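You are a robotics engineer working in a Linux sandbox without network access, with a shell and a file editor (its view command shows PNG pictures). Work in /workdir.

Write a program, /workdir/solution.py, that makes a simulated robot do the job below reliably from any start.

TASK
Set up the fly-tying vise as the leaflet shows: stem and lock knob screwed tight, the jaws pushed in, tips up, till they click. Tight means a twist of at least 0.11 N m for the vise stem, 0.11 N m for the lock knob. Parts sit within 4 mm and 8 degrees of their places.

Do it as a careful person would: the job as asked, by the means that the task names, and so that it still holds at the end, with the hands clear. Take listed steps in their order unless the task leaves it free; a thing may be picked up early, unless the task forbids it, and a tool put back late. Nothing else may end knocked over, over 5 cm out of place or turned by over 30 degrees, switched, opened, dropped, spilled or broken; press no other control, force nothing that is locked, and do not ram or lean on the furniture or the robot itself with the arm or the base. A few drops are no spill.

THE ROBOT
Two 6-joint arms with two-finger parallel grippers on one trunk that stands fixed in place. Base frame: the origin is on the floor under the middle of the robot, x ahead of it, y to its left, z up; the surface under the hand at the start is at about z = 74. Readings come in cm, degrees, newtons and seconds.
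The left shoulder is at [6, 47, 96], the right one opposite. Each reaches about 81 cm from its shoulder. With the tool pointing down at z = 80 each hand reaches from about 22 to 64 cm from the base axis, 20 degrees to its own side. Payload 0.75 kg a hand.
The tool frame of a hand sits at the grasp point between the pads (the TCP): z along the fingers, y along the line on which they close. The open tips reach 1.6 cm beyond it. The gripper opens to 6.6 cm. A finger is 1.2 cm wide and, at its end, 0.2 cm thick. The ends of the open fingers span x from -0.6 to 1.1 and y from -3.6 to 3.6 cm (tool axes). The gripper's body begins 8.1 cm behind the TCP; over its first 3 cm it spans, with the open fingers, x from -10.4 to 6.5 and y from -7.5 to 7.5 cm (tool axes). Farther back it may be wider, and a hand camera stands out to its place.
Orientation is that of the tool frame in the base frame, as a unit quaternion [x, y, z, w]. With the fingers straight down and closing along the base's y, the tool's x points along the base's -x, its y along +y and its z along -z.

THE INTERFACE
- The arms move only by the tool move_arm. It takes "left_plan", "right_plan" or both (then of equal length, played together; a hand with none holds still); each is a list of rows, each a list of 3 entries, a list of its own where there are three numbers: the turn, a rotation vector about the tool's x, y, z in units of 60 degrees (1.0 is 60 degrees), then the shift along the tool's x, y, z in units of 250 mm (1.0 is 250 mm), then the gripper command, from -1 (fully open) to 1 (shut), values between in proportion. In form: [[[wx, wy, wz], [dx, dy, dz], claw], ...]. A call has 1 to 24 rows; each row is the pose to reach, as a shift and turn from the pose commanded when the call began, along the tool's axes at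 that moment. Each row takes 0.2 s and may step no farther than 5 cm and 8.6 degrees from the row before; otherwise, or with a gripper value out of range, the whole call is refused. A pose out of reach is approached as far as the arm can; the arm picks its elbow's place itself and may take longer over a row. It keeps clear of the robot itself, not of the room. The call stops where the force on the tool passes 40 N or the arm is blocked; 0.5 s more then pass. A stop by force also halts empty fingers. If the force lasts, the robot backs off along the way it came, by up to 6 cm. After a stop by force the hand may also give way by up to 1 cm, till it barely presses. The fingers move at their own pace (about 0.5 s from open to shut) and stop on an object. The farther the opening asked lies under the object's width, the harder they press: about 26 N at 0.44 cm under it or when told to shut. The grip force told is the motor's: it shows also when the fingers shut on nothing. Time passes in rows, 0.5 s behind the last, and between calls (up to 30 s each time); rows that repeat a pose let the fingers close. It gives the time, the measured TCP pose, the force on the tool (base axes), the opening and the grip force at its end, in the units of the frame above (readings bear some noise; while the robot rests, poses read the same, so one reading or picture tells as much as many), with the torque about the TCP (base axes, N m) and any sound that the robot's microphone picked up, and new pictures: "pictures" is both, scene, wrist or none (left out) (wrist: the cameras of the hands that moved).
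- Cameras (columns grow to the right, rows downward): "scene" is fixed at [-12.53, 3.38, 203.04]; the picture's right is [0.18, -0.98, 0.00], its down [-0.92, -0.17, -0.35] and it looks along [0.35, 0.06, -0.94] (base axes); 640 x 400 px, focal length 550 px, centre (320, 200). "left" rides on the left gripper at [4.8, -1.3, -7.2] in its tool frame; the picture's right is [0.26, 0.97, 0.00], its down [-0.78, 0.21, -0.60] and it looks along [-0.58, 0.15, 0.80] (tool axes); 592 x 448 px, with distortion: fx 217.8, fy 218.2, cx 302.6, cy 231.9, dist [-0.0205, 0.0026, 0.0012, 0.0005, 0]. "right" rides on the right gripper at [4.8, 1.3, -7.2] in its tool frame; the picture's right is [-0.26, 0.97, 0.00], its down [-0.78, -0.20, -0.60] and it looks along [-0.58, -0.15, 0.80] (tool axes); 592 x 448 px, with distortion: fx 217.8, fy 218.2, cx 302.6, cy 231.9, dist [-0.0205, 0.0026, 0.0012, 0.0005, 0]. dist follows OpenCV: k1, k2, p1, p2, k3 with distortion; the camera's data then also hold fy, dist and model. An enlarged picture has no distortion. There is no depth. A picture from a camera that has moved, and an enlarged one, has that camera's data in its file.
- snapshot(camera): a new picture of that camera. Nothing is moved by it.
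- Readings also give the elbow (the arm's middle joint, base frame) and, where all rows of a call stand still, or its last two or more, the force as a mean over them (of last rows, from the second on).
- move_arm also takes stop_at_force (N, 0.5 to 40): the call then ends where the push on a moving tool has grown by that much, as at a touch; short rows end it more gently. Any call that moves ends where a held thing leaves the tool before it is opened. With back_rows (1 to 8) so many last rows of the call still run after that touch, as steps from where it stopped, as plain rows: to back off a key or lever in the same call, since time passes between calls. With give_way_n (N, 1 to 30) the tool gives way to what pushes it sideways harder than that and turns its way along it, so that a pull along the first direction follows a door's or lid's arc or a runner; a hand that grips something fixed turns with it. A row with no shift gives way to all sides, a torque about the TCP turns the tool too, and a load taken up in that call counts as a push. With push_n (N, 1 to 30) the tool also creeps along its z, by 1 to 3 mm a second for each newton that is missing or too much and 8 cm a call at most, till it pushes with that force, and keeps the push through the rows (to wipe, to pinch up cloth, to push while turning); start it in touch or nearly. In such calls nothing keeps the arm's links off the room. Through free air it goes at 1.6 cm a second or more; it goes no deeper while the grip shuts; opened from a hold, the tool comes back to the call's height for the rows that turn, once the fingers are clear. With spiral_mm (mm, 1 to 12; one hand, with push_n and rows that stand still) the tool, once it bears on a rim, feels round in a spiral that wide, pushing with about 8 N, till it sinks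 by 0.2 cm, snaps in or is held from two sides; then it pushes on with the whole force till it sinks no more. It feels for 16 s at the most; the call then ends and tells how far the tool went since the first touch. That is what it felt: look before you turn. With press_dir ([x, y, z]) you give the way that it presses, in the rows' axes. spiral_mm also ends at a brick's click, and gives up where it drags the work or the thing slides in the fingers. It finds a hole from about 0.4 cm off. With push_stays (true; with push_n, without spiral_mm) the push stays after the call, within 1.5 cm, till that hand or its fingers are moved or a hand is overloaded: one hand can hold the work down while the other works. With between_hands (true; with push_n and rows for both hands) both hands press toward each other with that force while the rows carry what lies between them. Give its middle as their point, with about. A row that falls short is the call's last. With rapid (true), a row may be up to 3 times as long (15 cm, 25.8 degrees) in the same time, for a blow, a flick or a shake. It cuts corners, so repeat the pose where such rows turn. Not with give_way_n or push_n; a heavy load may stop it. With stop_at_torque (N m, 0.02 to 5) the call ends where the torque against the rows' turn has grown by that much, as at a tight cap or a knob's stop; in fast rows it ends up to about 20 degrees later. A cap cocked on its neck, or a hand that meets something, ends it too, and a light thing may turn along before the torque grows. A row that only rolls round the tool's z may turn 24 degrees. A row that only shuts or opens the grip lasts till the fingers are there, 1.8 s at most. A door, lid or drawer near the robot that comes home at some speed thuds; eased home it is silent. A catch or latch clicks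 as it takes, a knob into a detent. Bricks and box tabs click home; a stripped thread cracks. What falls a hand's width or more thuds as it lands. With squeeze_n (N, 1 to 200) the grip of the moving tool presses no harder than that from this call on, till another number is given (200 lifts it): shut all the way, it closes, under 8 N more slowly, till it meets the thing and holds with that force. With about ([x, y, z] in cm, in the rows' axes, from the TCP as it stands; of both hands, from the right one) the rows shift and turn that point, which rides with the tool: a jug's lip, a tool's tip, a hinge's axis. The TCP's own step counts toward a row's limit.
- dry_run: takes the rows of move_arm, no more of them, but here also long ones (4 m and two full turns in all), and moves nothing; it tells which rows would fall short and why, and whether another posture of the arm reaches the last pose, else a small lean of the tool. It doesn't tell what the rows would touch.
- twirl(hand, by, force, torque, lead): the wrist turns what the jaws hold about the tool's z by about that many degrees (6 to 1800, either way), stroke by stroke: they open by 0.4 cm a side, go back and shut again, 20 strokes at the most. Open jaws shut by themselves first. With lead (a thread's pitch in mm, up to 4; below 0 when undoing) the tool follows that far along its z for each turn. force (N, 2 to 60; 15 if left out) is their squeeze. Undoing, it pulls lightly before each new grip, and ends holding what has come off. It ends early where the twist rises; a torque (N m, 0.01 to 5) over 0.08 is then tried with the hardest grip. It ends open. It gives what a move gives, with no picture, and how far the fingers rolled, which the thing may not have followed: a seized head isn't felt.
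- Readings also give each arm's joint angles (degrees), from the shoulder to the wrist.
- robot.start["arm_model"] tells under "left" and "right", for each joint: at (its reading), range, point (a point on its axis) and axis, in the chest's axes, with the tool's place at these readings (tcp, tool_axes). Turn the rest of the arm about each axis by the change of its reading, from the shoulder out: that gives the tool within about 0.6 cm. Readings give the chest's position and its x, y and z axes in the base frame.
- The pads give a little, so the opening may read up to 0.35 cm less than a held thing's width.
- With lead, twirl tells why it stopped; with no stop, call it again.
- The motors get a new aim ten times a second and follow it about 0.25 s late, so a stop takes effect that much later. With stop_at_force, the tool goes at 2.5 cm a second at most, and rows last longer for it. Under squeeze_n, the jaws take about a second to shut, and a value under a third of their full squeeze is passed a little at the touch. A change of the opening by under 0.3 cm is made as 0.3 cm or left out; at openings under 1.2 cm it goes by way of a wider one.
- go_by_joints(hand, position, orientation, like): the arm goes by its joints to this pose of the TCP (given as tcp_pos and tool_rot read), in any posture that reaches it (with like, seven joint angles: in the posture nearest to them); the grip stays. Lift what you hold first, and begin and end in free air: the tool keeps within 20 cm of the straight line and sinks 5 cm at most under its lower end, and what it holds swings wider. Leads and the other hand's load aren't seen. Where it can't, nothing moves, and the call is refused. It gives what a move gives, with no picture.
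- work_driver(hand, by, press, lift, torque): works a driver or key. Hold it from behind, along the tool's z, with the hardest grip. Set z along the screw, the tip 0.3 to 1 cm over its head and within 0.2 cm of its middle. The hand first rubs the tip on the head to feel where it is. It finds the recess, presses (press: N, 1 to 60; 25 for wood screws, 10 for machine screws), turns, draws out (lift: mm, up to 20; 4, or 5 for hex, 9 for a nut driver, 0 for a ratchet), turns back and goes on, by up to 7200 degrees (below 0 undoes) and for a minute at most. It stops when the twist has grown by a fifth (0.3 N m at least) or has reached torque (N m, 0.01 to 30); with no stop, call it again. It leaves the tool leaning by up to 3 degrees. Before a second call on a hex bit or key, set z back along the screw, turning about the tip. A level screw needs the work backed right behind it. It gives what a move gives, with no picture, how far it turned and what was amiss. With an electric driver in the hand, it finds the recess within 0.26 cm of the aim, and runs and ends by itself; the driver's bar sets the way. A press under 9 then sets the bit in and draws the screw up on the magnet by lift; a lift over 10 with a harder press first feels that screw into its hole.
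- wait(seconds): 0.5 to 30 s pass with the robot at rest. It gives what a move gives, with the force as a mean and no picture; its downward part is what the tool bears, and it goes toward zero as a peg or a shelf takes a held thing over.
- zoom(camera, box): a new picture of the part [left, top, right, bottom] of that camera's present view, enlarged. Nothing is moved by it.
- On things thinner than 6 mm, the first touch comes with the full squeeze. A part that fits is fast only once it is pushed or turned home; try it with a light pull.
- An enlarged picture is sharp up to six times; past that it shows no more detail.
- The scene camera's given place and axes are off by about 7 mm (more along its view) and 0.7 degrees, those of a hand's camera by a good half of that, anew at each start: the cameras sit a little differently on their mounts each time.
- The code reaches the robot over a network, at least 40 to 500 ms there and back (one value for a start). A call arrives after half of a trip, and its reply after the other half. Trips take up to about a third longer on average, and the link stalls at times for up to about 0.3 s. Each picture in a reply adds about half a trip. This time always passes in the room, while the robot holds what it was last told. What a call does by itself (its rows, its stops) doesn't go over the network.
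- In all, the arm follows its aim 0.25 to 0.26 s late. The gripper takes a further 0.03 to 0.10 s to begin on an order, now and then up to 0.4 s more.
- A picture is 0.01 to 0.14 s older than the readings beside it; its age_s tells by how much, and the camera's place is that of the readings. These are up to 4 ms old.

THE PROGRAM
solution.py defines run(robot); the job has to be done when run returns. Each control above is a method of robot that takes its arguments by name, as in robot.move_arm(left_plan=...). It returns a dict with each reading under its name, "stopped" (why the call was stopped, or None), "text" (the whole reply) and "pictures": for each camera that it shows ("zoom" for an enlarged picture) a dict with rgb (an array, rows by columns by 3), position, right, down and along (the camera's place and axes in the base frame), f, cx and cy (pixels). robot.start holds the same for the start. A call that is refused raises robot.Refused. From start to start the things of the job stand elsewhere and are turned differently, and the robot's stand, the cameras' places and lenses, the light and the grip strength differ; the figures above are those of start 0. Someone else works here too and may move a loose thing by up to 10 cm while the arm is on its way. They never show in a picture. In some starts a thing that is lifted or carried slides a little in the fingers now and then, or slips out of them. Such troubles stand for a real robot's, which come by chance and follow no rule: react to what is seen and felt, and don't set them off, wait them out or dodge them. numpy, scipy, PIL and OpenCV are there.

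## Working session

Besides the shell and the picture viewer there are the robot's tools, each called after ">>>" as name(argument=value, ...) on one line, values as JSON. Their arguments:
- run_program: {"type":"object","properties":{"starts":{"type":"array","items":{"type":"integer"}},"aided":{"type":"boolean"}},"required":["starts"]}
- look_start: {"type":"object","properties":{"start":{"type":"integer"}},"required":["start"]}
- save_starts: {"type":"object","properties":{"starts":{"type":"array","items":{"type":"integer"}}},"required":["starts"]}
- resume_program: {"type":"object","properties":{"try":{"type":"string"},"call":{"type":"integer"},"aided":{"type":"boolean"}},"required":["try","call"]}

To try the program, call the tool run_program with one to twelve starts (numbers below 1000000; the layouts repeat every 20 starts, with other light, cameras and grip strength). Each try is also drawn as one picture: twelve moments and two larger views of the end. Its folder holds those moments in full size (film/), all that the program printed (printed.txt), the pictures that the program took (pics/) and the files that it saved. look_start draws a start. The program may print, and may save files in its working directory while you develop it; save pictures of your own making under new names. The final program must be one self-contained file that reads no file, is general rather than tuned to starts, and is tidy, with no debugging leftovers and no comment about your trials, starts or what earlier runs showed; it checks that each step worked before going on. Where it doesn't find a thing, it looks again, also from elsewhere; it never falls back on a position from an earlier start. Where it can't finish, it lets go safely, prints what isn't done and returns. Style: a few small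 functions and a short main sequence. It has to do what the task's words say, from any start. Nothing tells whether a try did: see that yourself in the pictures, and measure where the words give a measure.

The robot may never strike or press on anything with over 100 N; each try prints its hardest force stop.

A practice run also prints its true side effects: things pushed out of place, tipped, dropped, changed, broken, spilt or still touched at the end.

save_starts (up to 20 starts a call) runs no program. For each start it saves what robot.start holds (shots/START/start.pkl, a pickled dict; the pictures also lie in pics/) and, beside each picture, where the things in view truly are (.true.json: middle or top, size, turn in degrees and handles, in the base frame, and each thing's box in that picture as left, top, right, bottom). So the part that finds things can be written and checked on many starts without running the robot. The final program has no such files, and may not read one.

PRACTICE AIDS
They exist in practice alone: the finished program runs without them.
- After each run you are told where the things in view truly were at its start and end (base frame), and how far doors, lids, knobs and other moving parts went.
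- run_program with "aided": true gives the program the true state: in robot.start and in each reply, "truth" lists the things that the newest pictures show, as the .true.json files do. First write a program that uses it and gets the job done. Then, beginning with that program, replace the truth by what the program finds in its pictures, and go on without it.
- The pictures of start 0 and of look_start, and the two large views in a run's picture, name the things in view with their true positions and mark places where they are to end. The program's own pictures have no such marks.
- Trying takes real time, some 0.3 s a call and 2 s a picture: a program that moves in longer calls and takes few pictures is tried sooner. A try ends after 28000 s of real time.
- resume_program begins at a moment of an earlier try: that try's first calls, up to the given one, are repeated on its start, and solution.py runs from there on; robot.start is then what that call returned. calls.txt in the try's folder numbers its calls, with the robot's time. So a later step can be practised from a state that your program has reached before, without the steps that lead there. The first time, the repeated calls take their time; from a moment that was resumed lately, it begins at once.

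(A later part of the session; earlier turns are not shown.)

>>> run_program(starts=[120,121,122,123,124,126,128,129,130,132,137,138], aided=true)

```text
start 120: the program ran to its end; ended at 760 s after 422 calls; force stops 0; side effects: none; picture: runs/046_start120/film.png
truly, at the start (base frame, cm): vise pedestal middle [41.8, 15.5, 75.4], turned 6.0 degrees; clippings dish middle [31.7, 41.0, 75.8], turned -59.0 degrees; spacer sleeve middle [45.4, 0.1, 74.9], turned 92.0 degrees; bobbin cradle middle [43.2, 32.5, 76.5], turned -161.0 degrees; rotary head middle [30.9, -1.3, 75.9], turned 76.0 degrees; vise stem middle [38.0, -9.5, 83.8], turned -90.0 degrees; lock knob middle [37.4, -19.4, 74.7], turned 163.0 degrees; vise jaws middle [38.3, 42.2, 77.2], turned 98.0 degrees; vise stem board middle [34.0, -4.5, 75.0], turned -90.0 degrees; leaflet middle [62.1, 16.3, 87.3], turned -88.0 degrees; vise jaws board middle [32.8, 39.6, 74.9], turned -59.0 degrees
truly, at the end (base frame, cm): vise pedestal middle [41.8, 15.6, 75.4], turned 7.0 degrees; clippings dish middle [42.1, 15.4, 79.6], turned 10.0 degrees; spacer sleeve middle [45.8, 16.0, 83.9], turned -139.0 degrees; bobbin cradle middle [41.1, 20.0, 89.3], turned -41.0 degrees; rotary head middle [45.9, 17.4, 91.4], turned 174.0 degrees; vise stem middle [45.8, 16.0, 84.6], turned 10.0 degrees; lock knob middle [43.6, -16.8, 74.7], turned 30.0 degrees; vise jaws middle [38.3, 42.2, 77.2], turned 98.0 degrees; vise jaws board middle [32.8, 39.6, 74.9], turned -59.0 degrees
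TROUBLE there is no way to take the sleeve
TROUBLE there is no way to take the sleeve
TROUBLE the head and the stem are not both seen
TROUBLE dropped
TROUBLE there is no way to take the knob
TROUBLE the knob is not where it was
TROUBLE the knob is not where it was
TROUBLE the knob is not where it was
TROUBLE the knob is not where it was
TROUBLE the knob is not where it was
TROUBLE the knob is not where it was
TROUBLE there is no room for the hand at the knob
Stopped: there is no room for the hand at the knob. Not done: knob, jaws.
wall 1623 cpu 266

start 121: the program ran to its end; ended at 1297 s after 788 calls; force stops 0; side effects: none; picture: runs/046_start121/film.png
truly, at the start (base frame, cm): vise pedestal middle [40.4, 14.1, 75.4], turned -98.0 degrees; clippings dish middle [37.4, 36.7, 75.8], turned 117.0 degrees; spacer sleeve middle [34.5, 0.9, 77.2], turned -72.0 degrees; bobbin cradle middle [52.6, 26.3, 76.1], turned 100.0 degrees; rotary head middle [37.1, -6.9, 75.9], turned 77.0 degrees; vise stem middle [44.5, -14.8, 83.8], turned -88.0 degrees; lock knob middle [45.1, -1.4, 75.5], turned -99.0 degrees; vise jaws middle [44.2, 41.6, 77.2], turned 77.0 degrees; vise stem board middle [40.3, -9.9, 75.0], turned -88.0 degrees; vise jaws board middle [38.1, 41.6, 74.9], turned -84.0 degrees; leaflet middle [66.6, 13.6, 87.3], turned -90.0 degrees
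truly, at the end (base frame, cm): vise pedestal middle [40.3, 14.0, 75.4], turned -99.0 degrees; clippings dish middle [40.2, 13.8, 79.6], turned -97.0 degrees; spacer sleeve middle [39.7, 10.0, 83.9], turned -165.0 degrees; bobbin cradle middle [44.7, 13.5, 89.3], turned -145.0 degrees; rotary head middle [37.7, 7.1, 76.1], turned 10.0 degrees; vise stem middle [39.7, 10.0, 84.6], turned -92.0 degrees; lock knob middle [45.1, -1.5, 75.5], turned -99.0 degrees; vise jaws middle [44.2, 41.6, 77.2], turned 75.0 degrees; vise jaws board middle [38.1, 41.6, 74.9], turned -84.0 degrees
TROUBLE dropped
TROUBLE dropped
TROUBLE not found: head
TROUBLE not found: head
TROUBLE not found: head
TROUBLE not found: head
TROUBLE not found: head
TROUBLE not found: head
TROUBLE not found: head
TROUBLE not found: head
Stopped: not found: head. Not done: head, knob, jaws.
wall 2152 cpu 387

start 122: the program ran to its end; ended at 1071 s after 588 calls; force stops 0; side effects: none; picture: runs/046_start122/film.png
truly, at the start (base frame, cm): vise pedestal middle [43.8, 4.7, 75.4], turned 170.0 degrees; clippings dish middle [36.1, 31.4, 75.8], turned -68.0 degrees; spacer sleeve middle [50.4, -8.6, 75.3], turned -78.0 degrees; bobbin cradle middle [31.1, 27.6, 77.2], turned -68.0 degrees; rotary head middle [36.4, -12.3, 75.9], turned 82.0 degrees; vise stem middle [44.8, -19.2, 83.8], turned -81.0 degrees; lock knob middle [42.1, -10.3, 75.5], turned -179.0 degrees; vise jaws middle [42.7, 31.6, 77.2], turned 103.0 degrees; vise stem board middle [40.0, -14.9, 75.0], turned -81.0 degrees; vise jaws board middle [36.9, 29.9, 74.9], turned -68.0 degrees; leaflet middle [67.1, 5.9, 87.3], turned -95.0 degrees
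truly, at the end (base frame, cm): vise pedestal middle [43.6, 4.5, 75.4], turned 171.0 degrees; clippings dish middle [43.3, 4.5, 79.6], turned 171.0 degrees; spacer sleeve middle [39.6, 5.1, 83.9], turned -169.0 degrees; bobbin cradle middle [42.9, 0.0, 89.3], turned 122.0 degrees; rotary head middle [39.0, 3.9, 91.4], turned -19.0 degrees; vise stem middle [39.6, 5.1, 84.6], turned -101.0 degrees; lock knob middle [39.6, 5.1, 93.3], turned 103.0 degrees; vise jaws middle [45.7, 4.0, 92.0], turned -99.0 degrees; vise jaws board middle [36.9, 29.9, 74.9], turned -68.0 degrees
TROUBLE there is no way to take the dish
TROUBLE dropped
TROUBLE dropped
wall 1764 cpu 213

start 123: the program ran to its end; ended at 1106 s after 585 calls; force stops 0; side effects: none; picture: runs/046_start123/film.png
truly, at the start (base frame, cm): vise pedestal middle [43.1, 12.0, 75.4], turned 69.0 degrees; clippings dish middle [38.7, 38.4, 75.8], turned -82.0 degrees; spacer sleeve middle [42.5, 1.4, 75.7], turned 6.0 degrees; bobbin cradle middle [46.1, 26.3, 76.5], turned 180.0 degrees; rotary head middle [35.2, -7.8, 75.9], turned 79.0 degrees; vise stem middle [42.5, -15.8, 83.8], turned -89.0 degrees; lock knob middle [33.5, -16.9, 75.5], turned -89.0 degrees; vise jaws middle [45.2, 37.0, 77.2], turned 74.0 degrees; vise stem board middle [38.4, -10.9, 75.0], turned -89.0 degrees; vise jaws board middle [39.2, 36.7, 74.9], turned -82.0 degrees
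truly, at the end (base frame, cm): vise pedestal middle [43.1, 12.0, 75.4], turned 69.0 degrees; clippings dish middle [43.3, 12.2, 79.6], turned 71.0 degrees; spacer sleeve middle [44.6, 15.8, 83.9], turned -167.0 degrees; bobbin cradle middle [38.8, 13.8, 89.3], turned 19.0 degrees; rotary head middle [43.5, 16.5, 91.4], turned -118.0 degrees; vise stem middle [44.6, 15.7, 84.6], turned -110.0 degrees; lock knob middle [44.6, 15.7, 93.3], turned 144.0 degrees; vise jaws middle [42.5, 9.9, 92.0], turned -107.0 degrees; vise jaws board middle [39.2, 36.7, 74.9], turned -82.0 degrees
TROUBLE dropped
TROUBLE the vise cannot be steadied
wall 1946 cpu 264

start 124: the program ran to its end; ended at 1518 s after 727 calls; force stops 0; side effects: none; picture: runs/046_start124/film.png
truly, at the start (base frame, cm): vise pedestal middle [40.6, 4.7, 75.4], turned 167.0 degrees; clippings dish middle [42.6, 31.1, 75.8], turned -61.0 degrees; spacer sleeve middle [32.1, -6.3, 74.9], turned -92.0 degrees; bobbin cradle middle [38.2, 26.7, 77.2], turned -61.0 degrees; rotary head middle [40.9, -11.3, 75.9], turned 76.0 degrees; vise stem middle [48.0, -19.5, 83.8], turned -90.0 degrees; lock knob middle [39.0, -24.6, 75.0], turned 75.0 degrees; vise jaws middle [49.1, 32.0, 77.2], turned 110.0 degrees; vise stem board middle [44.0, -14.5, 75.0], turned -90.0 degrees; vise jaws board middle [43.6, 29.6, 74.9], turned -61.0 degrees; leaflet middle [71.0, 0.0, 87.3], turned -89.0 degrees
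truly, at the end (base frame, cm): vise pedestal middle [40.6, 4.6, 75.4], turned 167.0 degrees; clippings dish middle [40.4, 4.9, 79.6], turned 169.0 degrees; spacer sleeve middle [36.7, 5.6, 83.9], turned -140.0 degrees; bobbin cradle middle [39.7, 0.2, 89.3], turned 120.0 degrees; rotary head middle [28.8, -14.6, 75.1], turned 7.0 degrees; vise stem middle [36.7, 5.5, 84.6], turned -110.0 degrees; lock knob middle [38.9, -24.4, 74.9], turned 80.0 degrees; vise jaws middle [49.1, 32.0, 77.2], turned 106.0 degrees; vise jaws board middle [43.6, 29.6, 74.9], turned -61.0 degrees
TROUBLE dropped
TROUBLE dropped
Stopped: the head keeps ending up amiss. Not done: head, knob, jaws.
wall 2625 cpu 598

start 126: the program ran to its end; ended at 1437 s after 709 calls; force stops 0; side effects: none; picture: runs/046_start126/film.png
truly, at the start (base frame, cm): vise pedestal middle [37.7, 10.6, 75.4], turned -14.0 degrees; clippings dish middle [38.5, 37.8, 75.8], turned -104.0 degrees; spacer sleeve middle [42.3, -7.4, 78.0], turned 61.0 degrees; bobbin cradle middle [32.3, 37.6, 77.2], turned -104.0 degrees; rotary head middle [35.9, -11.3, 75.9], turned 75.0 degrees; vise stem middle [43.0, -19.5, 83.8], turned -90.0 degrees; lock knob middle [36.6, -21.1, 75.5], turned 7.0 degrees; vise jaws middle [44.0, 34.0, 77.2], turned 67.0 degrees; vise stem board middle [39.0, -14.5, 75.0], turned -90.0 degrees; leaflet middle [63.3, 4.3, 87.3], turned -90.0 degrees; vise jaws board middle [38.3, 36.0, 74.9], turned -104.0 degrees
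truly, at the end (base frame, cm): vise pedestal middle [38.0, 10.6, 75.4], turned -13.0 degrees; clippings dish middle [38.3, 10.3, 79.6], turned -9.0 degrees; spacer sleeve middle [42.0, 9.8, 83.9], turned 62.0 degrees; bobbin cradle middle [38.9, 15.1, 89.3], turned -61.0 degrees; rotary head middle [42.5, 11.0, 91.4], turned 153.0 degrees; vise stem middle [41.9, 9.8, 84.6], turned 81.0 degrees; lock knob middle [42.0, 9.7, 93.3], turned -166.0 degrees; vise jaws middle [44.0, 34.0, 77.2], turned 59.0 degrees; vise jaws board middle [38.4, 36.0, 74.9], turned -104.0 degrees; vise stem board middle [39.9, -18.8, 75.0], turned -75.0 degrees
TROUBLE dropped
TROUBLE the stem and the pedestal are not both seen
TROUBLE the stem has rolled away
TROUBLE there is no way to take the stem
TROUBLE there is no way to take the dish
TROUBLE the dish has not stayed where it was laid
TROUBLE dropped
TROUBLE the knob is not where it was
TROUBLE the knob is not seen in the hand
TROUBLE the knob and the head are not both seen
TROUBLE the knob is not where it was
TROUBLE the knob is not where it was
TROUBLE the knob is not seen in the hand
TROUBLE the knob is not seen in the hand
TROUBLE the grip on the knob has slipped
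Stopped: the grip on the knob has slipped. Not done: knob, jaws.
wall 2373 cpu 456

start 128: the program ran to its end; ended at 937 s after 579 calls; force stops 0; side effects: none; picture: runs/046_start128/film.png
truly, at the start (base frame, cm): vise pedestal middle [38.9, 6.0, 75.4], turned -148.0 degrees; clippings dish middle [36.4, 32.7, 75.8], turned -76.0 degrees; spacer sleeve middle [44.7, -10.3, 78.0], turned -94.0 degrees; bobbin cradle middle [31.0, 29.5, 77.2], turned -76.0 degrees; rotary head middle [36.9, -11.6, 75.9], turned 69.0 degrees; vise stem middle [43.4, -20.2, 83.8], turned -94.0 degrees; lock knob middle [29.8, -6.1, 74.7], turned -168.0 degrees; vise jaws middle [43.0, 31.9, 77.2], turned 95.0 degrees; vise stem board middle [39.8, -14.9, 75.0], turned -94.0 degrees; leaflet middle [64.8, 3.2, 87.3], turned -96.0 degrees; vise jaws board middle [37.0, 31.0, 74.9], turned -76.0 degrees
truly, at the end (base frame, cm): vise pedestal middle [38.6, 5.9, 75.4], turned -146.0 degrees; clippings dish middle [38.5, 5.7, 79.6], turned -147.0 degrees; spacer sleeve middle [35.3, 3.7, 83.9], turned -144.0 degrees; bobbin cradle middle [41.2, 2.2, 89.3], turned 166.0 degrees; rotary head middle [35.7, 2.4, 91.4], turned 34.0 degrees; vise stem middle [35.3, 3.7, 84.6], turned 34.0 degrees; lock knob middle [35.3, 3.7, 93.3], turned 55.0 degrees; vise jaws middle [40.5, 7.1, 92.0], turned 116.0 degrees; vise jaws board middle [37.0, 31.0, 74.9], turned -76.0 degrees; vise stem board middle [39.8, -14.9, 75.0], turned -94.0 degrees
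TROUBLE dropped
TROUBLE the knob is not where it was
TROUBLE the knob is not where it was
TROUBLE dropped
wall 1609 cpu 190

start 129: the program crashed; ended at 1278 s after 542 calls; force stops 0; side effects: none; picture: runs/046_start129/film.png
truly, at the start (base frame, cm): vise pedestal middle [52.4, 16.7, 75.4], turned -74.0 degrees; clippings dish middle [39.1, 46.8, 75.8], turned -75.0 degrees; spacer sleeve middle [36.3, -6.1, 78.0], turned 104.0 degrees; bobbin cradle middle [50.3, 32.9, 76.1], turned -165.0 degrees; rotary head middle [41.0, -5.1, 75.9], turned 101.0 degrees; vise stem middle [50.0, -11.1, 83.8], turned -75.0 degrees; lock knob middle [42.4, -12.9, 75.5], turned 91.0 degrees; vise jaws middle [45.7, 46.1, 77.2], turned 87.0 degrees; vise stem board middle [44.8, -7.3, 75.0], turned -75.0 degrees; vise jaws board middle [39.8, 45.1, 74.9], turned -75.0 degrees
truly, at the end (base frame, cm): vise pedestal middle [49.5, 18.4, 75.4], turned -87.0 degrees; clippings dish middle [49.2, 18.1, 79.5], turned -83.0 degrees; spacer sleeve middle [49.7, 14.4, 83.9], turned 113.0 degrees; bobbin cradle middle [55.9, 23.2, 78.4], turned -131.0 degrees; rotary head middle [41.0, -5.1, 75.9], turned 104.0 degrees; vise stem middle [49.7, 14.4, 84.6], turned -89.0 degrees; lock knob middle [42.4, -12.9, 75.5], turned 91.0 degrees; vise jaws middle [45.7, 46.1, 77.2], turned 87.0 degrees; vise jaws board middle [39.8, 45.1, 74.9], turned -75.0 degrees
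TROUBLE dropped
TROUBLE not found: cradle
TROUBLE not found: cradle
TROUBLE not found: cradle
TROUBLE not found: cradle
Timeout (0:45:00)!
Thread 0x00007f9a9eb0c780 (most recent call first):
  File "solution.py", line 2044 in call
  File "solution.py", line 992 in play
  File "solution.py", line 2104 in play
  File "solution.py", line 1026 in follow
  File "solution.py", line 2129 in follow
  File "solution.py", line 1133 in travel
  File "solution.py", line 1353 in survey
  File "solution.py", line 1938 in recover
  File "solution.py", line 1972 in install
  File "solution.py", line 2021 in run
  File "solution.py", line 2134 in run
  File "solution.py", line 2150 in run
  File "<frozen runpy>", line 88 in _run_code
  File "<frozen runpy>", line 203 in _run_module_as_main

start 130: the program ran to its end; ended at 1048 s after 505 calls; force stops 0; side effects: none; picture: runs/046_start130/film.png
truly, at the start (base frame, cm): vise pedestal middle [49.7, 12.7, 75.4], turned -14.0 degrees; clippings dish middle [36.4, 36.1, 75.8], turned -108.0 degrees; spacer sleeve middle [50.8, -3.7, 78.0], turned -38.0 degrees; bobbin cradle middle [36.9, 27.5, 76.9], turned 0.0 degrees; rotary head middle [40.9, -6.3, 75.9], turned 74.0 degrees; vise stem middle [48.0, -14.5, 83.8], turned -90.0 degrees; lock knob middle [36.4, -15.4, 75.5], turned -55.0 degrees; vise jaws middle [42.9, 35.3, 77.2], turned 56.0 degrees; vise stem board middle [44.0, -9.5, 75.0], turned -90.0 degrees; vise jaws board middle [36.9, 36.3, 74.9], turned -94.0 degrees; leaflet middle [70.3, 13.4, 87.3], turned -92.0 degrees
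truly, at the end (base frame, cm): vise pedestal middle [46.2, 15.6, 75.4], turned -15.0 degrees; clippings dish middle [46.5, 15.3, 79.6], turned -12.0 degrees; spacer sleeve middle [50.1, 14.5, 83.9], turned -108.0 degrees; bobbin cradle middle [47.4, 20.0, 89.3], turned -64.0 degrees; rotary head middle [50.7, 15.8, 91.4], turned 155.0 degrees; vise stem middle [50.1, 14.5, 84.6], turned -102.0 degrees; lock knob middle [50.1, 14.5, 93.3], turned -112.0 degrees; vise jaws middle [47.3, 23.0, 75.6], turned 168.0 degrees; vise jaws board middle [36.9, 36.3, 74.9], turned -94.0 degrees
TROUBLE dropped
TROUBLE there is no way to take the jaws
TROUBLE there is no way to take the jaws
TROUBLE there is no way to take the jaws
TROUBLE there is no way to take the jaws
TROUBLE there is no way to take the jaws
TROUBLE there is no way to take the jaws
TROUBLE there is no way to take the jaws
TROUBLE there is no way to take the jaws
Stopped: there is no way to take the jaws. Not done: jaws, knob.
wall 1582 cpu 186

start 132: the program ran to its end; ended at 866 s after 541 calls; force stops 0; side effects: none; picture: runs/046_start132/film.png
truly, at the start (base frame, cm): vise pedestal middle [43.2, 12.6, 75.4], turned 172.0 degrees; clippings dish middle [36.3, 43.9, 75.8], turned -79.0 degrees; spacer sleeve middle [45.7, 0.4, 78.0], turned -108.0 degrees; bobbin cradle middle [39.6, 28.6, 76.5], turned 82.0 degrees; rotary head middle [36.5, -2.5, 75.9], turned 77.0 degrees; vise stem middle [44.4, -10.0, 83.8], turned -85.0 degrees; lock knob middle [37.2, -16.1, 75.2], turned 7.0 degrees; vise jaws middle [42.9, 42.8, 77.2], turned 76.0 degrees; vise stem board middle [39.9, -5.3, 75.0], turned -85.0 degrees; leaflet middle [67.1, 10.6, 87.3], turned -100.0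 degrees; vise jaws board middle [36.9, 42.2, 74.9], turned -79.0 degrees
truly, at the end (base frame, cm): vise pedestal middle [43.0, 12.5, 75.4], turned 172.0 degrees; clippings dish middle [42.8, 12.3, 79.6], turned 170.0 degrees; spacer sleeve middle [39.1, 13.0, 83.9], turned -173.0 degrees; bobbin cradle middle [42.4, 7.9, 89.3], turned 123.0 degrees; rotary head middle [38.4, 11.7, 91.4], turned -22.0 degrees; vise stem middle [39.1, 13.0, 84.6], turned -103.0 degrees; lock knob middle [39.1, 13.0, 93.3], turned 134.0 degrees; vise jaws middle [45.1, 11.6, 92.0], turned 52.0 degrees; vise jaws board middle [36.9, 42.2, 74.9], turned -79.0 degrees
TROUBLE dropped
TROUBLE dropped
TROUBLE dropped
wall 1508 cpu 180

start 137: the program ran to its end; ended at 455 s after 216 calls; force stops 0; side effects: none; picture: runs/046_start137/film.png
truly, at the start (base frame, cm): vise pedestal middle [36.3, 16.0, 75.4], turned -178.0 degrees; clippings dish middle [53.7, 48.2, 75.0], turned 66.0 degrees; spacer sleeve middle [44.9, 4.7, 78.0], turned -106.0 degrees; bobbin cradle middle [34.9, 43.8, 76.9], turned -171.0 degrees; rotary head middle [36.0, 0.1, 75.9], turned 69.0 degrees; vise stem middle [42.7, -8.4, 83.8], turned -93.0 degrees; lock knob middle [37.5, -10.9, 75.5], turned -93.0 degrees; vise jaws middle [44.0, 41.8, 77.2], turned 77.0 degrees; vise stem board middle [38.9, -3.2, 75.0], turned -93.0 degrees; leaflet middle [66.0, 11.9, 87.3], turned -76.0 degrees; vise jaws board middle [38.0, 42.9, 74.9], turned -95.0 degrees
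truly, at the end (base frame, cm): vise pedestal middle [36.3, 16.0, 75.4], turned -178.0 degrees; clippings dish middle [53.7, 48.2, 75.0], turned 66.0 degrees; spacer sleeve middle [45.4, 8.5, 75.3], turned 24.0 degrees; bobbin cradle middle [34.9, 43.8, 76.9], turned -171.0 degrees; rotary head middle [36.0, 0.2, 75.9], turned 81.0 degrees; vise stem middle [43.7, 37.2, 77.5], turned -62.0 degrees; lock knob middle [37.5, -10.9, 75.5], turned -93.0 degrees; vise jaws middle [44.0, 41.8, 77.3], turned -94.0 degrees; vise jaws board middle [38.0, 42.9, 74.9], turned -95.0 degrees
TROUBLE dropped
TROUBLE the left arm has run into something
TROUBLE the stem has slipped out
TROUBLE the left arm was stopped: stopped in row 6 (left hand): the held thing left the tool; the commanded pose is now the measured one
TROUBLE the stem is not where it was
TROUBLE the stem is not where it was
TROUBLE the stem is not where it was
TROUBLE the stem is not where it was
TROUBLE the stem is not where it was
Stopped: the stem is not where it was. Not done: stem, dish, sleeve, cradle, head, knob, jaws.
wall 801 cpu 124

start 138: the program ran to its end; ended at 909 s after 400 calls; force stops 0; side effects: vise head is still touched; vise cradle is still touched; vise head does not stay where it was left; picture: runs/046_start138/film.png
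truly, at the start (base frame, cm): vise pedestal middle [42.7, 1.1, 75.4], turned -178.0 degrees; clippings dish middle [41.1, 28.3, 75.8], turned -90.0 degrees; spacer sleeve middle [50.2, -11.7, 78.0], turned 12.0 degrees; bobbin cradle middle [41.5, 14.1, 76.5], turned 144.0 degrees; rotary head middle [43.2, -16.5, 75.9], turned 75.0 degrees; vise stem middle [50.1, -24.9, 83.8], turned -92.0 degrees; lock knob middle [39.8, -24.0, 75.5], turned -17.0 degrees; vise jaws middle [47.3, 26.0, 77.2], turned 75.0 degrees; vise stem board middle [46.2, -19.8, 75.0], turned -92.0 degrees; vise jaws board middle [41.3, 26.5, 74.9], turned -90.0 degrees; leaflet middle [65.8, 6.6, 87.3], turned -90.0 degrees
truly, at the end (base frame, cm): vise pedestal middle [41.5, 2.2, 76.4], turned -179.0 degrees; clippings dish middle [41.3, 1.1, 80.4], turned 177.0 degrees; bobbin cradle middle [36.6, -7.2, 91.4], turned 81.0 degrees; rotary head middle [33.8, -14.2, 80.2], turned 27.0 degrees; vise stem middle [37.6, 0.3, 85.4], turned -88.0 degrees; lock knob middle [39.7, -24.0, 75.5], turned -18.0 degrees; vise jaws middle [47.3, 26.0, 77.2], turned 77.0 degrees; vise stem board middle [46.2, -19.8, 75.0], turned -92.0 degrees; leaflet middle [65.8, 6.6, 87.3], turned -90.0 degrees; vise jaws board middle [41.3, 26.5, 74.9], turned -90.0 degrees
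TROUBLE dropped
TROUBLE the left arm was stopped: stopped in row 6 (left hand): the held thing left the tool; the commanded pose is now the measured one
TROUBLE the right arm was stopped: stopped in row 14 (right hand): the held thing left the tool; the commanded pose is now the measured one
TROUBLE there is no way to take the head
TROUBLE there is no way to take the head
TROUBLE there is no way to take the head
TROUBLE there is no way to take the head
TROUBLE there is no way to take the head
TROUBLE the right arm has run into something
TROUBLE the head lies badly in the hand
TROUBLE the right arm has run into something
Stopped: the right arm has run into something. Not done: head, knob, jaws.
wall 1943 cpu 348
```

```bash
cd /workdir; for s in 120; do echo == $s; grep -v "look \|CHECKPOINT\| turn \|peck\|backed\|guide\| lay " runs/046_start$s/log.txt | sed -n '12,200p' | cut -c1-230; done
```

```text
== 120
[18 17s] discover stem [0.39, -0.45, -0.38, -0.25, -0.05, -0.18] ('table', array([37.  , -9.94, 75.04,  0.36,  0.12,  0.55])) {'stem': ([38.0, -9.5, 83.8], -90.0, 0)}
[20 46s] square [(0.45, 1), (0.48, -44), (0.58, -29), (0.33, -1), (0.28, 1), (0.3, 2), (0.47, 31)] {'stem': ([38.0, -9.5, 83.8], -90.0, 0)}
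[20 46s] plan stem left 0.85 [ 0.04 -0.16  6.61] tilt 34
[28 59s] grip stem 1.1 [4.07 0.03 5.4 ]
[34 69s] square [(0.45, 3), (0.62, -42), (0.56, -27), (0.37, 1), (0.38, 2), (0.41, 4), (0.72, 33)] {'stem': ([45.7, 16.2, 88.1], 3.0, 2)}
[92 154s] straddle [ 0.06  0.1   0.05  0.15 -0.48  0.08] [ 0.01 -0.03 -0.08 -0.03 -0.05 -1.39]  TRUE ped (41.8 15.5 75.4; 6.0) stem [ 0.07 -0.09 11.1 ] yaw 177 tilt 0
[97 158s] idle 0.04
[146 227s] hand yaw 2.6
[152 236s] tight stem False {'stem'} [-0.01  0.    1.79 -0.09  0.08  4.49]  TRUE ped (41.8 15.6 75.4; 7.0) stem [-0.02  0.09 10.6 ] yaw -177 tilt 0 jaws [  4.23 -26.83   3.2 ] yaw -89 tilt 90 dish [ 10.93 -26.44   1.8 ] yaw 114 ti
[152 236s] plan dish left 2.20 [0.92 0.   1.72] tilt -42
[160 252s] grip dish 2.09 [-0.48  0.07  1.77]
[183 293s] laid dish [-0.02  0.01  0.03 -0.03  2.24  0.22]  TRUE ped (41.8 15.6 75.4; 7.0) dish [3.73 0.24 5.5 ] yaw -177 tilt 2
[183 293s] TROUBLE there is no way to take the sleeve
[193 332s] discover jaws [-0.18, -0.1, -0.11, -0.14, -0.21, -0.25] ('table', array([ 40.63,  37.05,  76.52,  -0.  ,   0.  , 120.01])) {'jaws': ([38.3, 42.2, 77.2], 97.0, 90)}
[193 332s] discover sleeve [0.76, 0.56, 0.35, 0.53, 0.56, 0.51, -0.33, -0.25, -0.35, -0.39] ('table', array([  47.89,    0.34,   74.46,  121.88,    4.41, -123.68])) {'sleeve': ([45.4, 0.1, 74.9], 92.0, 90)}
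[193 332s] TROUBLE there is no way to take the sleeve
[203 377s] discover jaws [-0.1, -0.07, -0.25, 0.0, -0.12, -0.25] ('table', array([ 30.09,  -3.14,  75.51, -69.29, -69.29,  69.29])) {'jaws': ([38.3, 42.2, 77.2], 97.0, 90)}
[203 377s] discover cradle [0.09, -0.13, -0.04, -0.08, -0.15, -0.17] ('table', array([36.37, 32.24, 73.93,  6.29, 11.23, 28.83])) {'cradle': ([43.2, 32.5, 76.5], -161.0, 8)}
[203 377s] discover sleeve [1.08, 0.96, 0.92, 0.85, -0.54, -0.56, -0.58, -0.57] ('table', array([  47.69,    0.28,   75.15, -120.23,   -3.93,  129.12])) {'sleeve': ([45.4, 0.1, 74.9], 92.0, 90)}
[203 377s] plan sleeve left 1.07 [-0.66  0.    6.15] tilt 58
[212 402s] grip sleeve 1.67 [ 4.63 -0.06  3.8 ]
[238 443s] laid sleeve [ 0.01  0.04  0.04  0.27 -0.37  0.29]  TRUE ped (41.8 15.6 75.4; 7.0) sleeve [-0.02  0.09  9.9 ] yaw 34 tilt 180
[238 443s] plan cradle left 0.66 [-0.19 -0.05  1.9 ] tilt 0
[246 458s] grip cradle 2.05 [0.28 0.03 1.68]
[270 496s] laid cradle [-0.03 -0.02 -0.04  0.01  2.11 -0.6 ]  TRUE ped (41.8 15.6 75.4; 7.0) cradle [ 4.06 -4.44 15.3 ] yaw 132 tilt 2
[270 496s] plan head left 0.98 [0.29 0.   2.02] tilt 12
[278 511s] grip head 2.36 [0.36 0.15 1.92]
[285 522s] TROUBLE the head and the stem are not both seen
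[311 559s] laid head [-0.1  -0.07 -0.08  1.82  0.66  0.74]  TRUE ped (41.8 15.6 75.4; 7.0) head [-0.29 -1.29 17.4 ] yaw -13 tilt 90
[311 559s] plan knob right 2.79 [-0.   -1.01  1.59] tilt -50
[320 576s] grip knob 2.24 [-0.46 -0.23  1.81]
[323 579s] DROP knob [ 39.3  -17.52  81.19]
[326 581s] TROUBLE dropped
[334 592s] discover jaws [-0.06, -0.12, -0.25, -0.12, -0.12, -0.13] ('table', array([ 40.34,  36.98,  76.52,   0.  ,   0.  , 120.01])) {'jaws': ([38.3, 42.2, 77.2], 98.0, 90)}
[334 592s] discover knob [0.69, 0.22, 0.26, 0.21, 0.4, 0.16, -0.23] ('table', array([ 43.  , -17.  ,  73.71,   1.62, -15.52,   3.  ])) {'knob': ([43.6, -16.8, 74.7], 30.0, 180)}
[334 592s] TROUBLE there is no way to take the knob
[342 630s] discover jaws [-0.09, -0.05, -0.08, -0.25, -0.13, -0.14] ('table', array([ 40.37,  37.  ,  76.55,   0.  ,   0.  , 120.01])) {'jaws': ([38.3, 42.2, 77.2], 98.0, 90)}
[342 630s] discover knob [0.57, 0.43, 0.59, 0.57, 0.27, 0.56, -0.23] ('table', array([ 42.83, -16.27,  74.77,  48.11,  44.78, -85.71])) {'knob': ([43.6, -16.8, 74.7], 30.0, 180)}
[342 630s] plan knob right 1.34 [-0.66  0.    1.65] tilt 58
[346 642s] TROUBLE the knob is not where it was
[354 652s] discover knob [0.34, 0.64, 0.44, 0.46, 0.35, 0.09, -0.23] ('table', array([ 43.09, -17.34,  73.94,  -3.55,  -9.06,  -3.27])) {'knob': ([43.6, -16.8, 74.7], 30.0, 180)}
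[354 652s] plan knob right 3.15 [ 0.87 -0.5   1.59] tilt -50
[359 663s] TROUBLE the knob is not where it was
[369 675s] discover knob [0.61, 0.39, 0.38, 0.06, -0.02, 0.18, -0.23] ('table', array([ 42.92, -17.1 ,  74.13,   3.62, -14.39,   0.78])) {'knob': ([43.6, -16.8, 74.7], 30.0, 180)}
[369 675s] plan knob right 3.56 [ 0.98 -0.26  1.59] tilt -50
[373 684s] TROUBLE the knob is not where it was
[381 694s] discover jaws [0.0, -0.11, 0.0, 0.0, 0.0, -0.08] ('table', array([ 74.9 , -18.25,  74.72, -69.29,  69.29, -69.29])) {'jaws': ([38.3, 42.2, 77.2], 98.0, 90)}
[381 694s] discover knob [0.7, 0.19, 0.41, 0.16, 0.29, 0.07, -0.25] ('table', array([ 42.73, -17.12,  74.25,  -0.42,  -7.46,   2.87])) {'knob': ([43.6, -16.8, 74.7], 30.0, 180)}
[381 694s] plan knob right 2.12 [ 0.38 -0.65  1.89] tilt 50
[384 700s] TROUBLE the knob is not where it was
[392 709s] discover jaws [-0.24, -0.07, -0.12, -0.03, -0.2, -0.25] ('table', array([ 74.69, -21.26,  74.75,  75.74,  58.11,  58.11])) {'jaws': ([38.3, 42.2, 77.2], 98.0, 90)}
[392 709s] discover knob [0.61, 0.37, 0.19, 0.61, 0.62, 0.63, -0.14] ('table', array([ 42.65, -16.22,  74.67,  44.75,  45.17, -72.75])) {'knob': ([43.6, -16.8, 74.7], 30.0, 180)}
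[392 709s] plan knob right 1.57 [-0.66  0.    1.65] tilt 58
[396 721s] TROUBLE the knob is not where it was
[404 731s] discover knob [0.51, 0.76, 0.53, 0.41, 0.13, 0.41, -0.23] ('table', array([ 42.61, -17.07,  74.11,   7.81,  10.28,  -3.61])) {'knob': ([43.6, -16.8, 74.7], 30.0, 180)}
[404 731s] plan knob right 2.01 [-0.75  0.43  1.78] tilt 58
[407 736s] TROUBLE the knob is not where it was
[415 746s] discover knob [0.66, 0.52, 0.45, 0.1, 0.39, 0.41, -0.23] ('table', array([ 42.99, -17.4 ,  73.99,  -5.23,  -9.57,  -3.33])) {'knob': ([43.6, -16.8, 74.7], 30.0, 180)}
[415 746s] plan knob right 2.74 [ 0.76 -0.76  1.44] tilt -58
[419 755s] TROUBLE there is no room for the hand at the knob
[422 760s] END  TRUE ped (41.8 15.6 75.4; 7.0) stem [-0.02  0.09 10.6 ] yaw -177 tilt 0 dish [3.73 0.24 5.6 ] yaw -177 tilt 0 sleeve [-0.02  0.09  9.9 ] yaw 34 tilt 180 cradle [ 4.16 -4.45 15.3 ] yaw 132 tilt 2 head [-0.29 -1.29 1
```

```bash
cd /workdir; cat src/find.py
```

```text
# ---------------------------------------------------------------- finding things

ANY_WAY = range(0, 360, 15)
# For each thing: the ways it may rest, how far it may lean there, and which ways it may point.
RESTS = {"pedestal": ([UPRIGHT], 0, ANY_WAY), "stem board": ([UPRIGHT], 0, ANY_WAY),
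         "jaws board": ([UPRIGHT], 0, range(0, 180, 15)), "leaflet": ([UPRIGHT], 0, range(-48, 49, 8)),
         "head": ([UPRIGHT, UPSIDE_DOWN, ON_SIDE[1]], 2, ANY_WAY), "jaws": ([shift(z=1), UPRIGHT, *ON_SIDE], 2, ANY_WAY),
         "dish": ([UPRIGHT, UPSIDE_DOWN], 3, ANY_WAY), "cradle": ([turn(Y, 3), *ON_SIDE], 4, ANY_WAY),
         "sleeve": ([UPRIGHT, LYING], 6, ANY_WAY), "knob": ([UPRIGHT, UPSIDE_DOWN, LYING], 14, ANY_WAY),
         "stem": ([shift(z=0.2), turn(Y, 92)], 2, ANY_WAY)}
ROUND = ("sleeve", "knob", "stem")


def patches(world, picture, paint):
    """The pixels of each patch of a paint that known things don't explain."""
    mask = np.uint8(picture.paints == PAINTS.index(paint))
    for pose, pieces in world.scene(picture).values():
        for piece in pieces:
            seen = apply(pose, piece.points)
            if piece.paint not in {None, "brown", "green"} - {paint} and seen[:, 2].min() > 1:
                rim = cv2.convexHull(picture.pixels(seen).astype(np.int32))
                cv2.polylines(cv2.fillConvexPoly(mask, rim, 0), [rim], True, 0, 5)
    labels = cv2.connectedComponents(cv2.morphologyEx(mask, cv2.MORPH_OPEN, np.ones((3, 3))))[1]
    return [np.c_[columns, rows] for rows, columns in ndimage.value_indices(labels, ignore_value=0).values()]


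def on_level(eye, picture, pixels, height):
    """Where the rays through some pixels meet a level."""
    rays = np.c_[(pixels - picture.centre) / picture.f, np.ones(len(pixels))] @ eye[:3, :3].T
    return eye[:3, 3] + rays * (height - eye[2, 3]) / np.minimum(rays[:, 2:], -0.01)


def in_work_area(spot):
    return 18 < spot[0] < 90 and -45 < spot[1] < 65


def blobs(world, picture, name):
    """Patches that may be a thing: how badly sized each is, and where it lies."""
    solid, eye = SHAPES[name][name == "stem"], world.pose(picture.eye)
    for pixels in patches(world, picture, solid.paint.replace("steel", "white")):
        spot = on_level(eye, picture, pixels.mean(0)[None], world.pose("table")[2, 3] + solid.centre[2])[0]
        seen = apply(inv(eye), spot)
        share = len(pixels) * seen[2] ** 3 / norm(seen) / picture.f ** 2 / (solid.hull.area / 4)
        if in_work_area(spot) and 0.12 < share < 4:
            yield abs(np.log(share)) + 0.5 * (not picture.inside(pixels, 0).all()) + seen[2] / 60, picture, spot


def guesses(world, name, picture, spot):
    """Rough poses for a thing seen at a spot, each with its misfit."""
    eye, solids, (rests, _, yaws) = world.pose(picture.eye), SHAPES[name], RESTS[name]
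    key, ray = solids[name == "stem"], spot - eye[:3, 3]
    reach = np.linspace(-0.5, 0.5, 11) * key.radius
    shifts = np.array(list(itertools.product(reach, reach, [0])))
    blockers = [(pose, pieces[:4]) for pose, pieces in [world.scene(picture)[picture.side]]]
    for rest in rests[:1] if name == "stem" else rests:
        rest = shift(z=world.height_at(spot) - (CORNERS[name] @ rest[2, :3]).min()) @ rest
        middle = apply(rest, key.centre)
        at = eye[:3, 3] + ray * (middle[2] - eye[2, 3]) / ray[2]
        for yaw in [0] if name in ROUND and abs(rest[2, 2]) > 0.9 else yaws:
            pose = frame(at) @ turn(Z, yaw) @ frame(-middle) @ rest
            outline = Outline(picture, inv(eye) @ pose, solids, blockers, 70).thinned(70)
            if outline.shown > 0.25:
                cm = 0.05 * key.radius + 0.1 * norm(apply(eye, outline.points) - at, axis=1)
                moved = picture.pixels(outline.points + (shifts @ eye[:3, :3])[:, None])
                misfits = outline.misfit(moved, cm * picture.f / outline.points[:, 2])
                yield misfits.min(), picture, frame(shifts[misfits.argmin()]) @ pose, at


def propped(world, middle, yaw):
    """How a stem lies lowest on what is under it, with its middle over a spot."""
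    poses = products([frame(middle) @ turn(Z, yaw)], [turn(Y, tilt) for tilt in range(76, 105, 2)], [shift(z=-7)])
    lifts = [(world.height_at(points) - points[:, 2]).max() for points in [apply(p, cloud(SHAPES["stem"])) for p in poses]]
    return shift(z=min(lifts)) @ poses[np.argmin(lifts)]


def lying_stems(world, picture):
    """Like guesses, for a stem that lies along a long white patch."""
    eye, blockers = world.pose(picture.eye), world.scene(picture).values()
    shifts = np.array(list(itertools.product([0], np.linspace(-0.6, 0.6, 7), np.arange(-7, 7.1, 0.25))))
    for pixels, way in itertools.product(patches(world, picture, "white"), (1, -1)):
        height = world.pose("table")[2, 3] + 1.5
        for _ in range(2):
            points = on_level(eye, picture, pixels, height)
            spreads, axes = np.linalg.eigh(np.cov(points[:, :2].T))
            if not (in_work_area(points.mean(0)) and spreads[0] < 0.7 and 1.5 < spreads[1] < 50):
                break
            pose = propped(world, points.mean(0), heading(way * axes[:, 1]))
            height = apply(pose, 7 * Z)[2]
        else:
            outline = Outline(picture, inv(eye) @ pose, WHITE_STEM, blockers, 90).thinned(90)
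            if outline.shown > 0.3:
                moved = picture.pixels(outline.points + (shifts @ (inv(eye) @ pose)[:3, :3].T)[:, None])
                misfits = outline.misfit(moved, 0.15 * outline.scales)
                yield misfits.min(), picture, pose @ frame(shifts[misfits.argmin()]), apply(pose, 7 * Z)


def evidence(world, pictures, name, least=0.25):
    """Fits a thing to each of the pictures that shows it. Gives how much they speak for it."""
    total = 0
    for picture in pictures:
        shown = world.outline(picture, name).shown
        misfit = world.fit(picture, name) if shown > least else None
        total += 0 if misfit is None else shown * max(0.45 - misfit, -0.25)
        if total < 0 and picture is pictures[0] and world.parent[name] == "table":
            break
    return total


def trials_on_table(world, pictures, name):
    """Tries the likeliest poses of a thing that lies about. Gives each outcome with how much speaks for it."""
    spots, trials, lean, size = [], [], RESTS[name][1], SHAPES[name][0].radius
    for _, picture, spot in sorted((b for p in pictures for b in blobs(world, p, name)), key=lambda b: b[0]):
        if sum(norm(spot - other) < 2 + size for _, other in spots) < 2 + (name == "leaflet"):
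            spots.append((picture, spot))
    rough = [guess for spot in spots[:7] for guess in guesses(world, name, *spot)]
    rough += [guess for picture in pictures if name == "stem" for guess in lying_stems(world, picture)]
    rough.sort(key=lambda guess: guess[0])
    leaflet = [thing for other, thing in world.obstacles([]).items() if other == "leaflet"]
    for _, picture, pose, pivot in rough[:14]:
        if len(trials) < 6 and not any(support > 0.3 and distance(pose, trial.pose(name)) < 2.5 for support, trial in trials):
            trial = world.fork()
            trial.put(name, pose, doubt(0.25 + 0.1 * size, lean, 0.3 * (lean > 0), 7), pivot=pivot)
            trial.tie(picture, name)
            support = evidence(trial, sorted(pictures, key=lambda p: p is not picture), name)
            afloat = max(abs((trial.pose(name) - pose)[2, 3]) - 0.6, 0)
            cutting = clearance(apply(trial.pose(name), cloud(SHAPES[name])), leaflet) < 0.2
            odds = 0.55 if name == "stem" and pose[2, 2] < 0.5 else 0.8 if pose[2, 2] < -0.5 else 1
            trials.append((odds * support - afloat / 2 - cutting / 3, trial))
    return trials


def trials_on_vise(world, pictures, name):
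    """Like trials_on_table, for a part that may be on the vise."""
    (place, way, run), rough, trials = PLACES[name], [], []
    scenes = [world.scene(picture) for picture in pictures]
    step = 2 if name == "cradle" else 10
    yaws = [0] if name in ROUND or name == "jaws" else range(0, 360, step)
    for short in np.arange(0, 0.1 if name in SWIVELS and "knob" in world.fastened else run, 0.7):
        for pose in spun(place @ frame(-way * short), yaws):
            outlines = [Outline(picture, scene[HOSTS[name]][0] @ pose, SHAPES[name], scene.values(), 70)
                        for picture, scene in zip(pictures, scenes)]
            support = sum(o.shown * (0.6 - o.misfit(o.pixels, 0.3 * o.scales)) for o in outlines if o.shown > 0.1)
            rough.append((support + 0.03 * (short == 0), world.pose(HOSTS[name]) @ pose))
    for support, pose in sorted(rough, key=lambda guess: -guess[0])[:4]:
        trial = world.fork()
        trial.put(name, pose, doubt(0.3 if name == "jaws" else 0.05, 1.5, 0.3, step / 2), "pedestal")
        trials.append((evidence(trial, pictures, name) + (name == "cradle") * support / 2, trial))
    return trials


def trials_in_hand(world, pictures, name):
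    """Like trials_on_table, for a part that may have slid down or swung in the hand that took the first picture."""
    picture, side, was, rough, trials = pictures[0], pictures[0].side, world.value[name], [], []
    scene, hand = world.scene(picture), world.pose(side)
    for cm, degrees in itertools.product(np.arange(-1, min(0.4 * SIZES[name], 5), 0.35), range(-60, 61, 5)):
        held = frame(-cm * unit(hand[2, :3] * (X + Z))) @ turn(Y, degrees) @ was
        outline = Outline(picture, scene[side][0] @ held, SHAPES[name], scene.values(), 70)
        if outline.shown > 0.1:
            rough.append((outline.misfit(outline.pixels, 0.25 * outline.scales) + distance(held, was) / 200, held))
    for held in [was] + [held for _, held in sorted(rough, key=lambda guess: guess[0])[:4]]:
        trial = world.fork()
        trial.put(name, hand @ held, np.r_[0.25, 0.07, 0.25, np.radians([1.2, 4, 1.2])], side, hand[:3, 3])
        trials.append((evidence(trial, pictures, name, 0.1) - 0.04 * bool(trials), trial))
    return trials


def discover(world, pictures, name, searches=(trials_on_table,), least=0.12):
    """Looks for a thing all over some pictures, and learns its pose if it is found. Tells whether it was."""
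    blank = world.fork()
    blank.parent.pop(name, None)
    trials = [trial for search_for in searches for trial in search_for(blank, pictures, name)]
    support, best = max(trials, key=lambda trial: trial[0], default=(0, None))
    log('discover', name, [round(float(s), 2) for s, _ in trials], best and (best.parent[name], err(np.eye(4), best.pose(name))), truth(name))  #dev
    if support > least:
        world.__dict__ = best.__dict__
    return support > least


def take_stock(world, pictures, on_vise=None):
    """Checks the things on the table against some pictures, and looks for those that are missing."""
    for name in sorted(RESTS, key=lambda name: name == on_vise):
        if name not in world.parent:
            mounted = name == on_vise and world.knows(HOSTS.get(name, ""))
            discover(world, pictures, name, [trials_on_table] + [trials_on_vise] * mounted)
        elif world.parent[name] == "table":
            trial, showing = world.fork(), [p for p in pictures if world.outline(p, name).shown > 0.6]
            trial.loosen(name, STRAYS["table"])
            if evidence(trial, showing, name) > 0.08:
                world.__dict__ = trial.__dict__
            elif showing:
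                discover(world, pictures, name, least=0.3 if world.riders(name) else 0.12)
```

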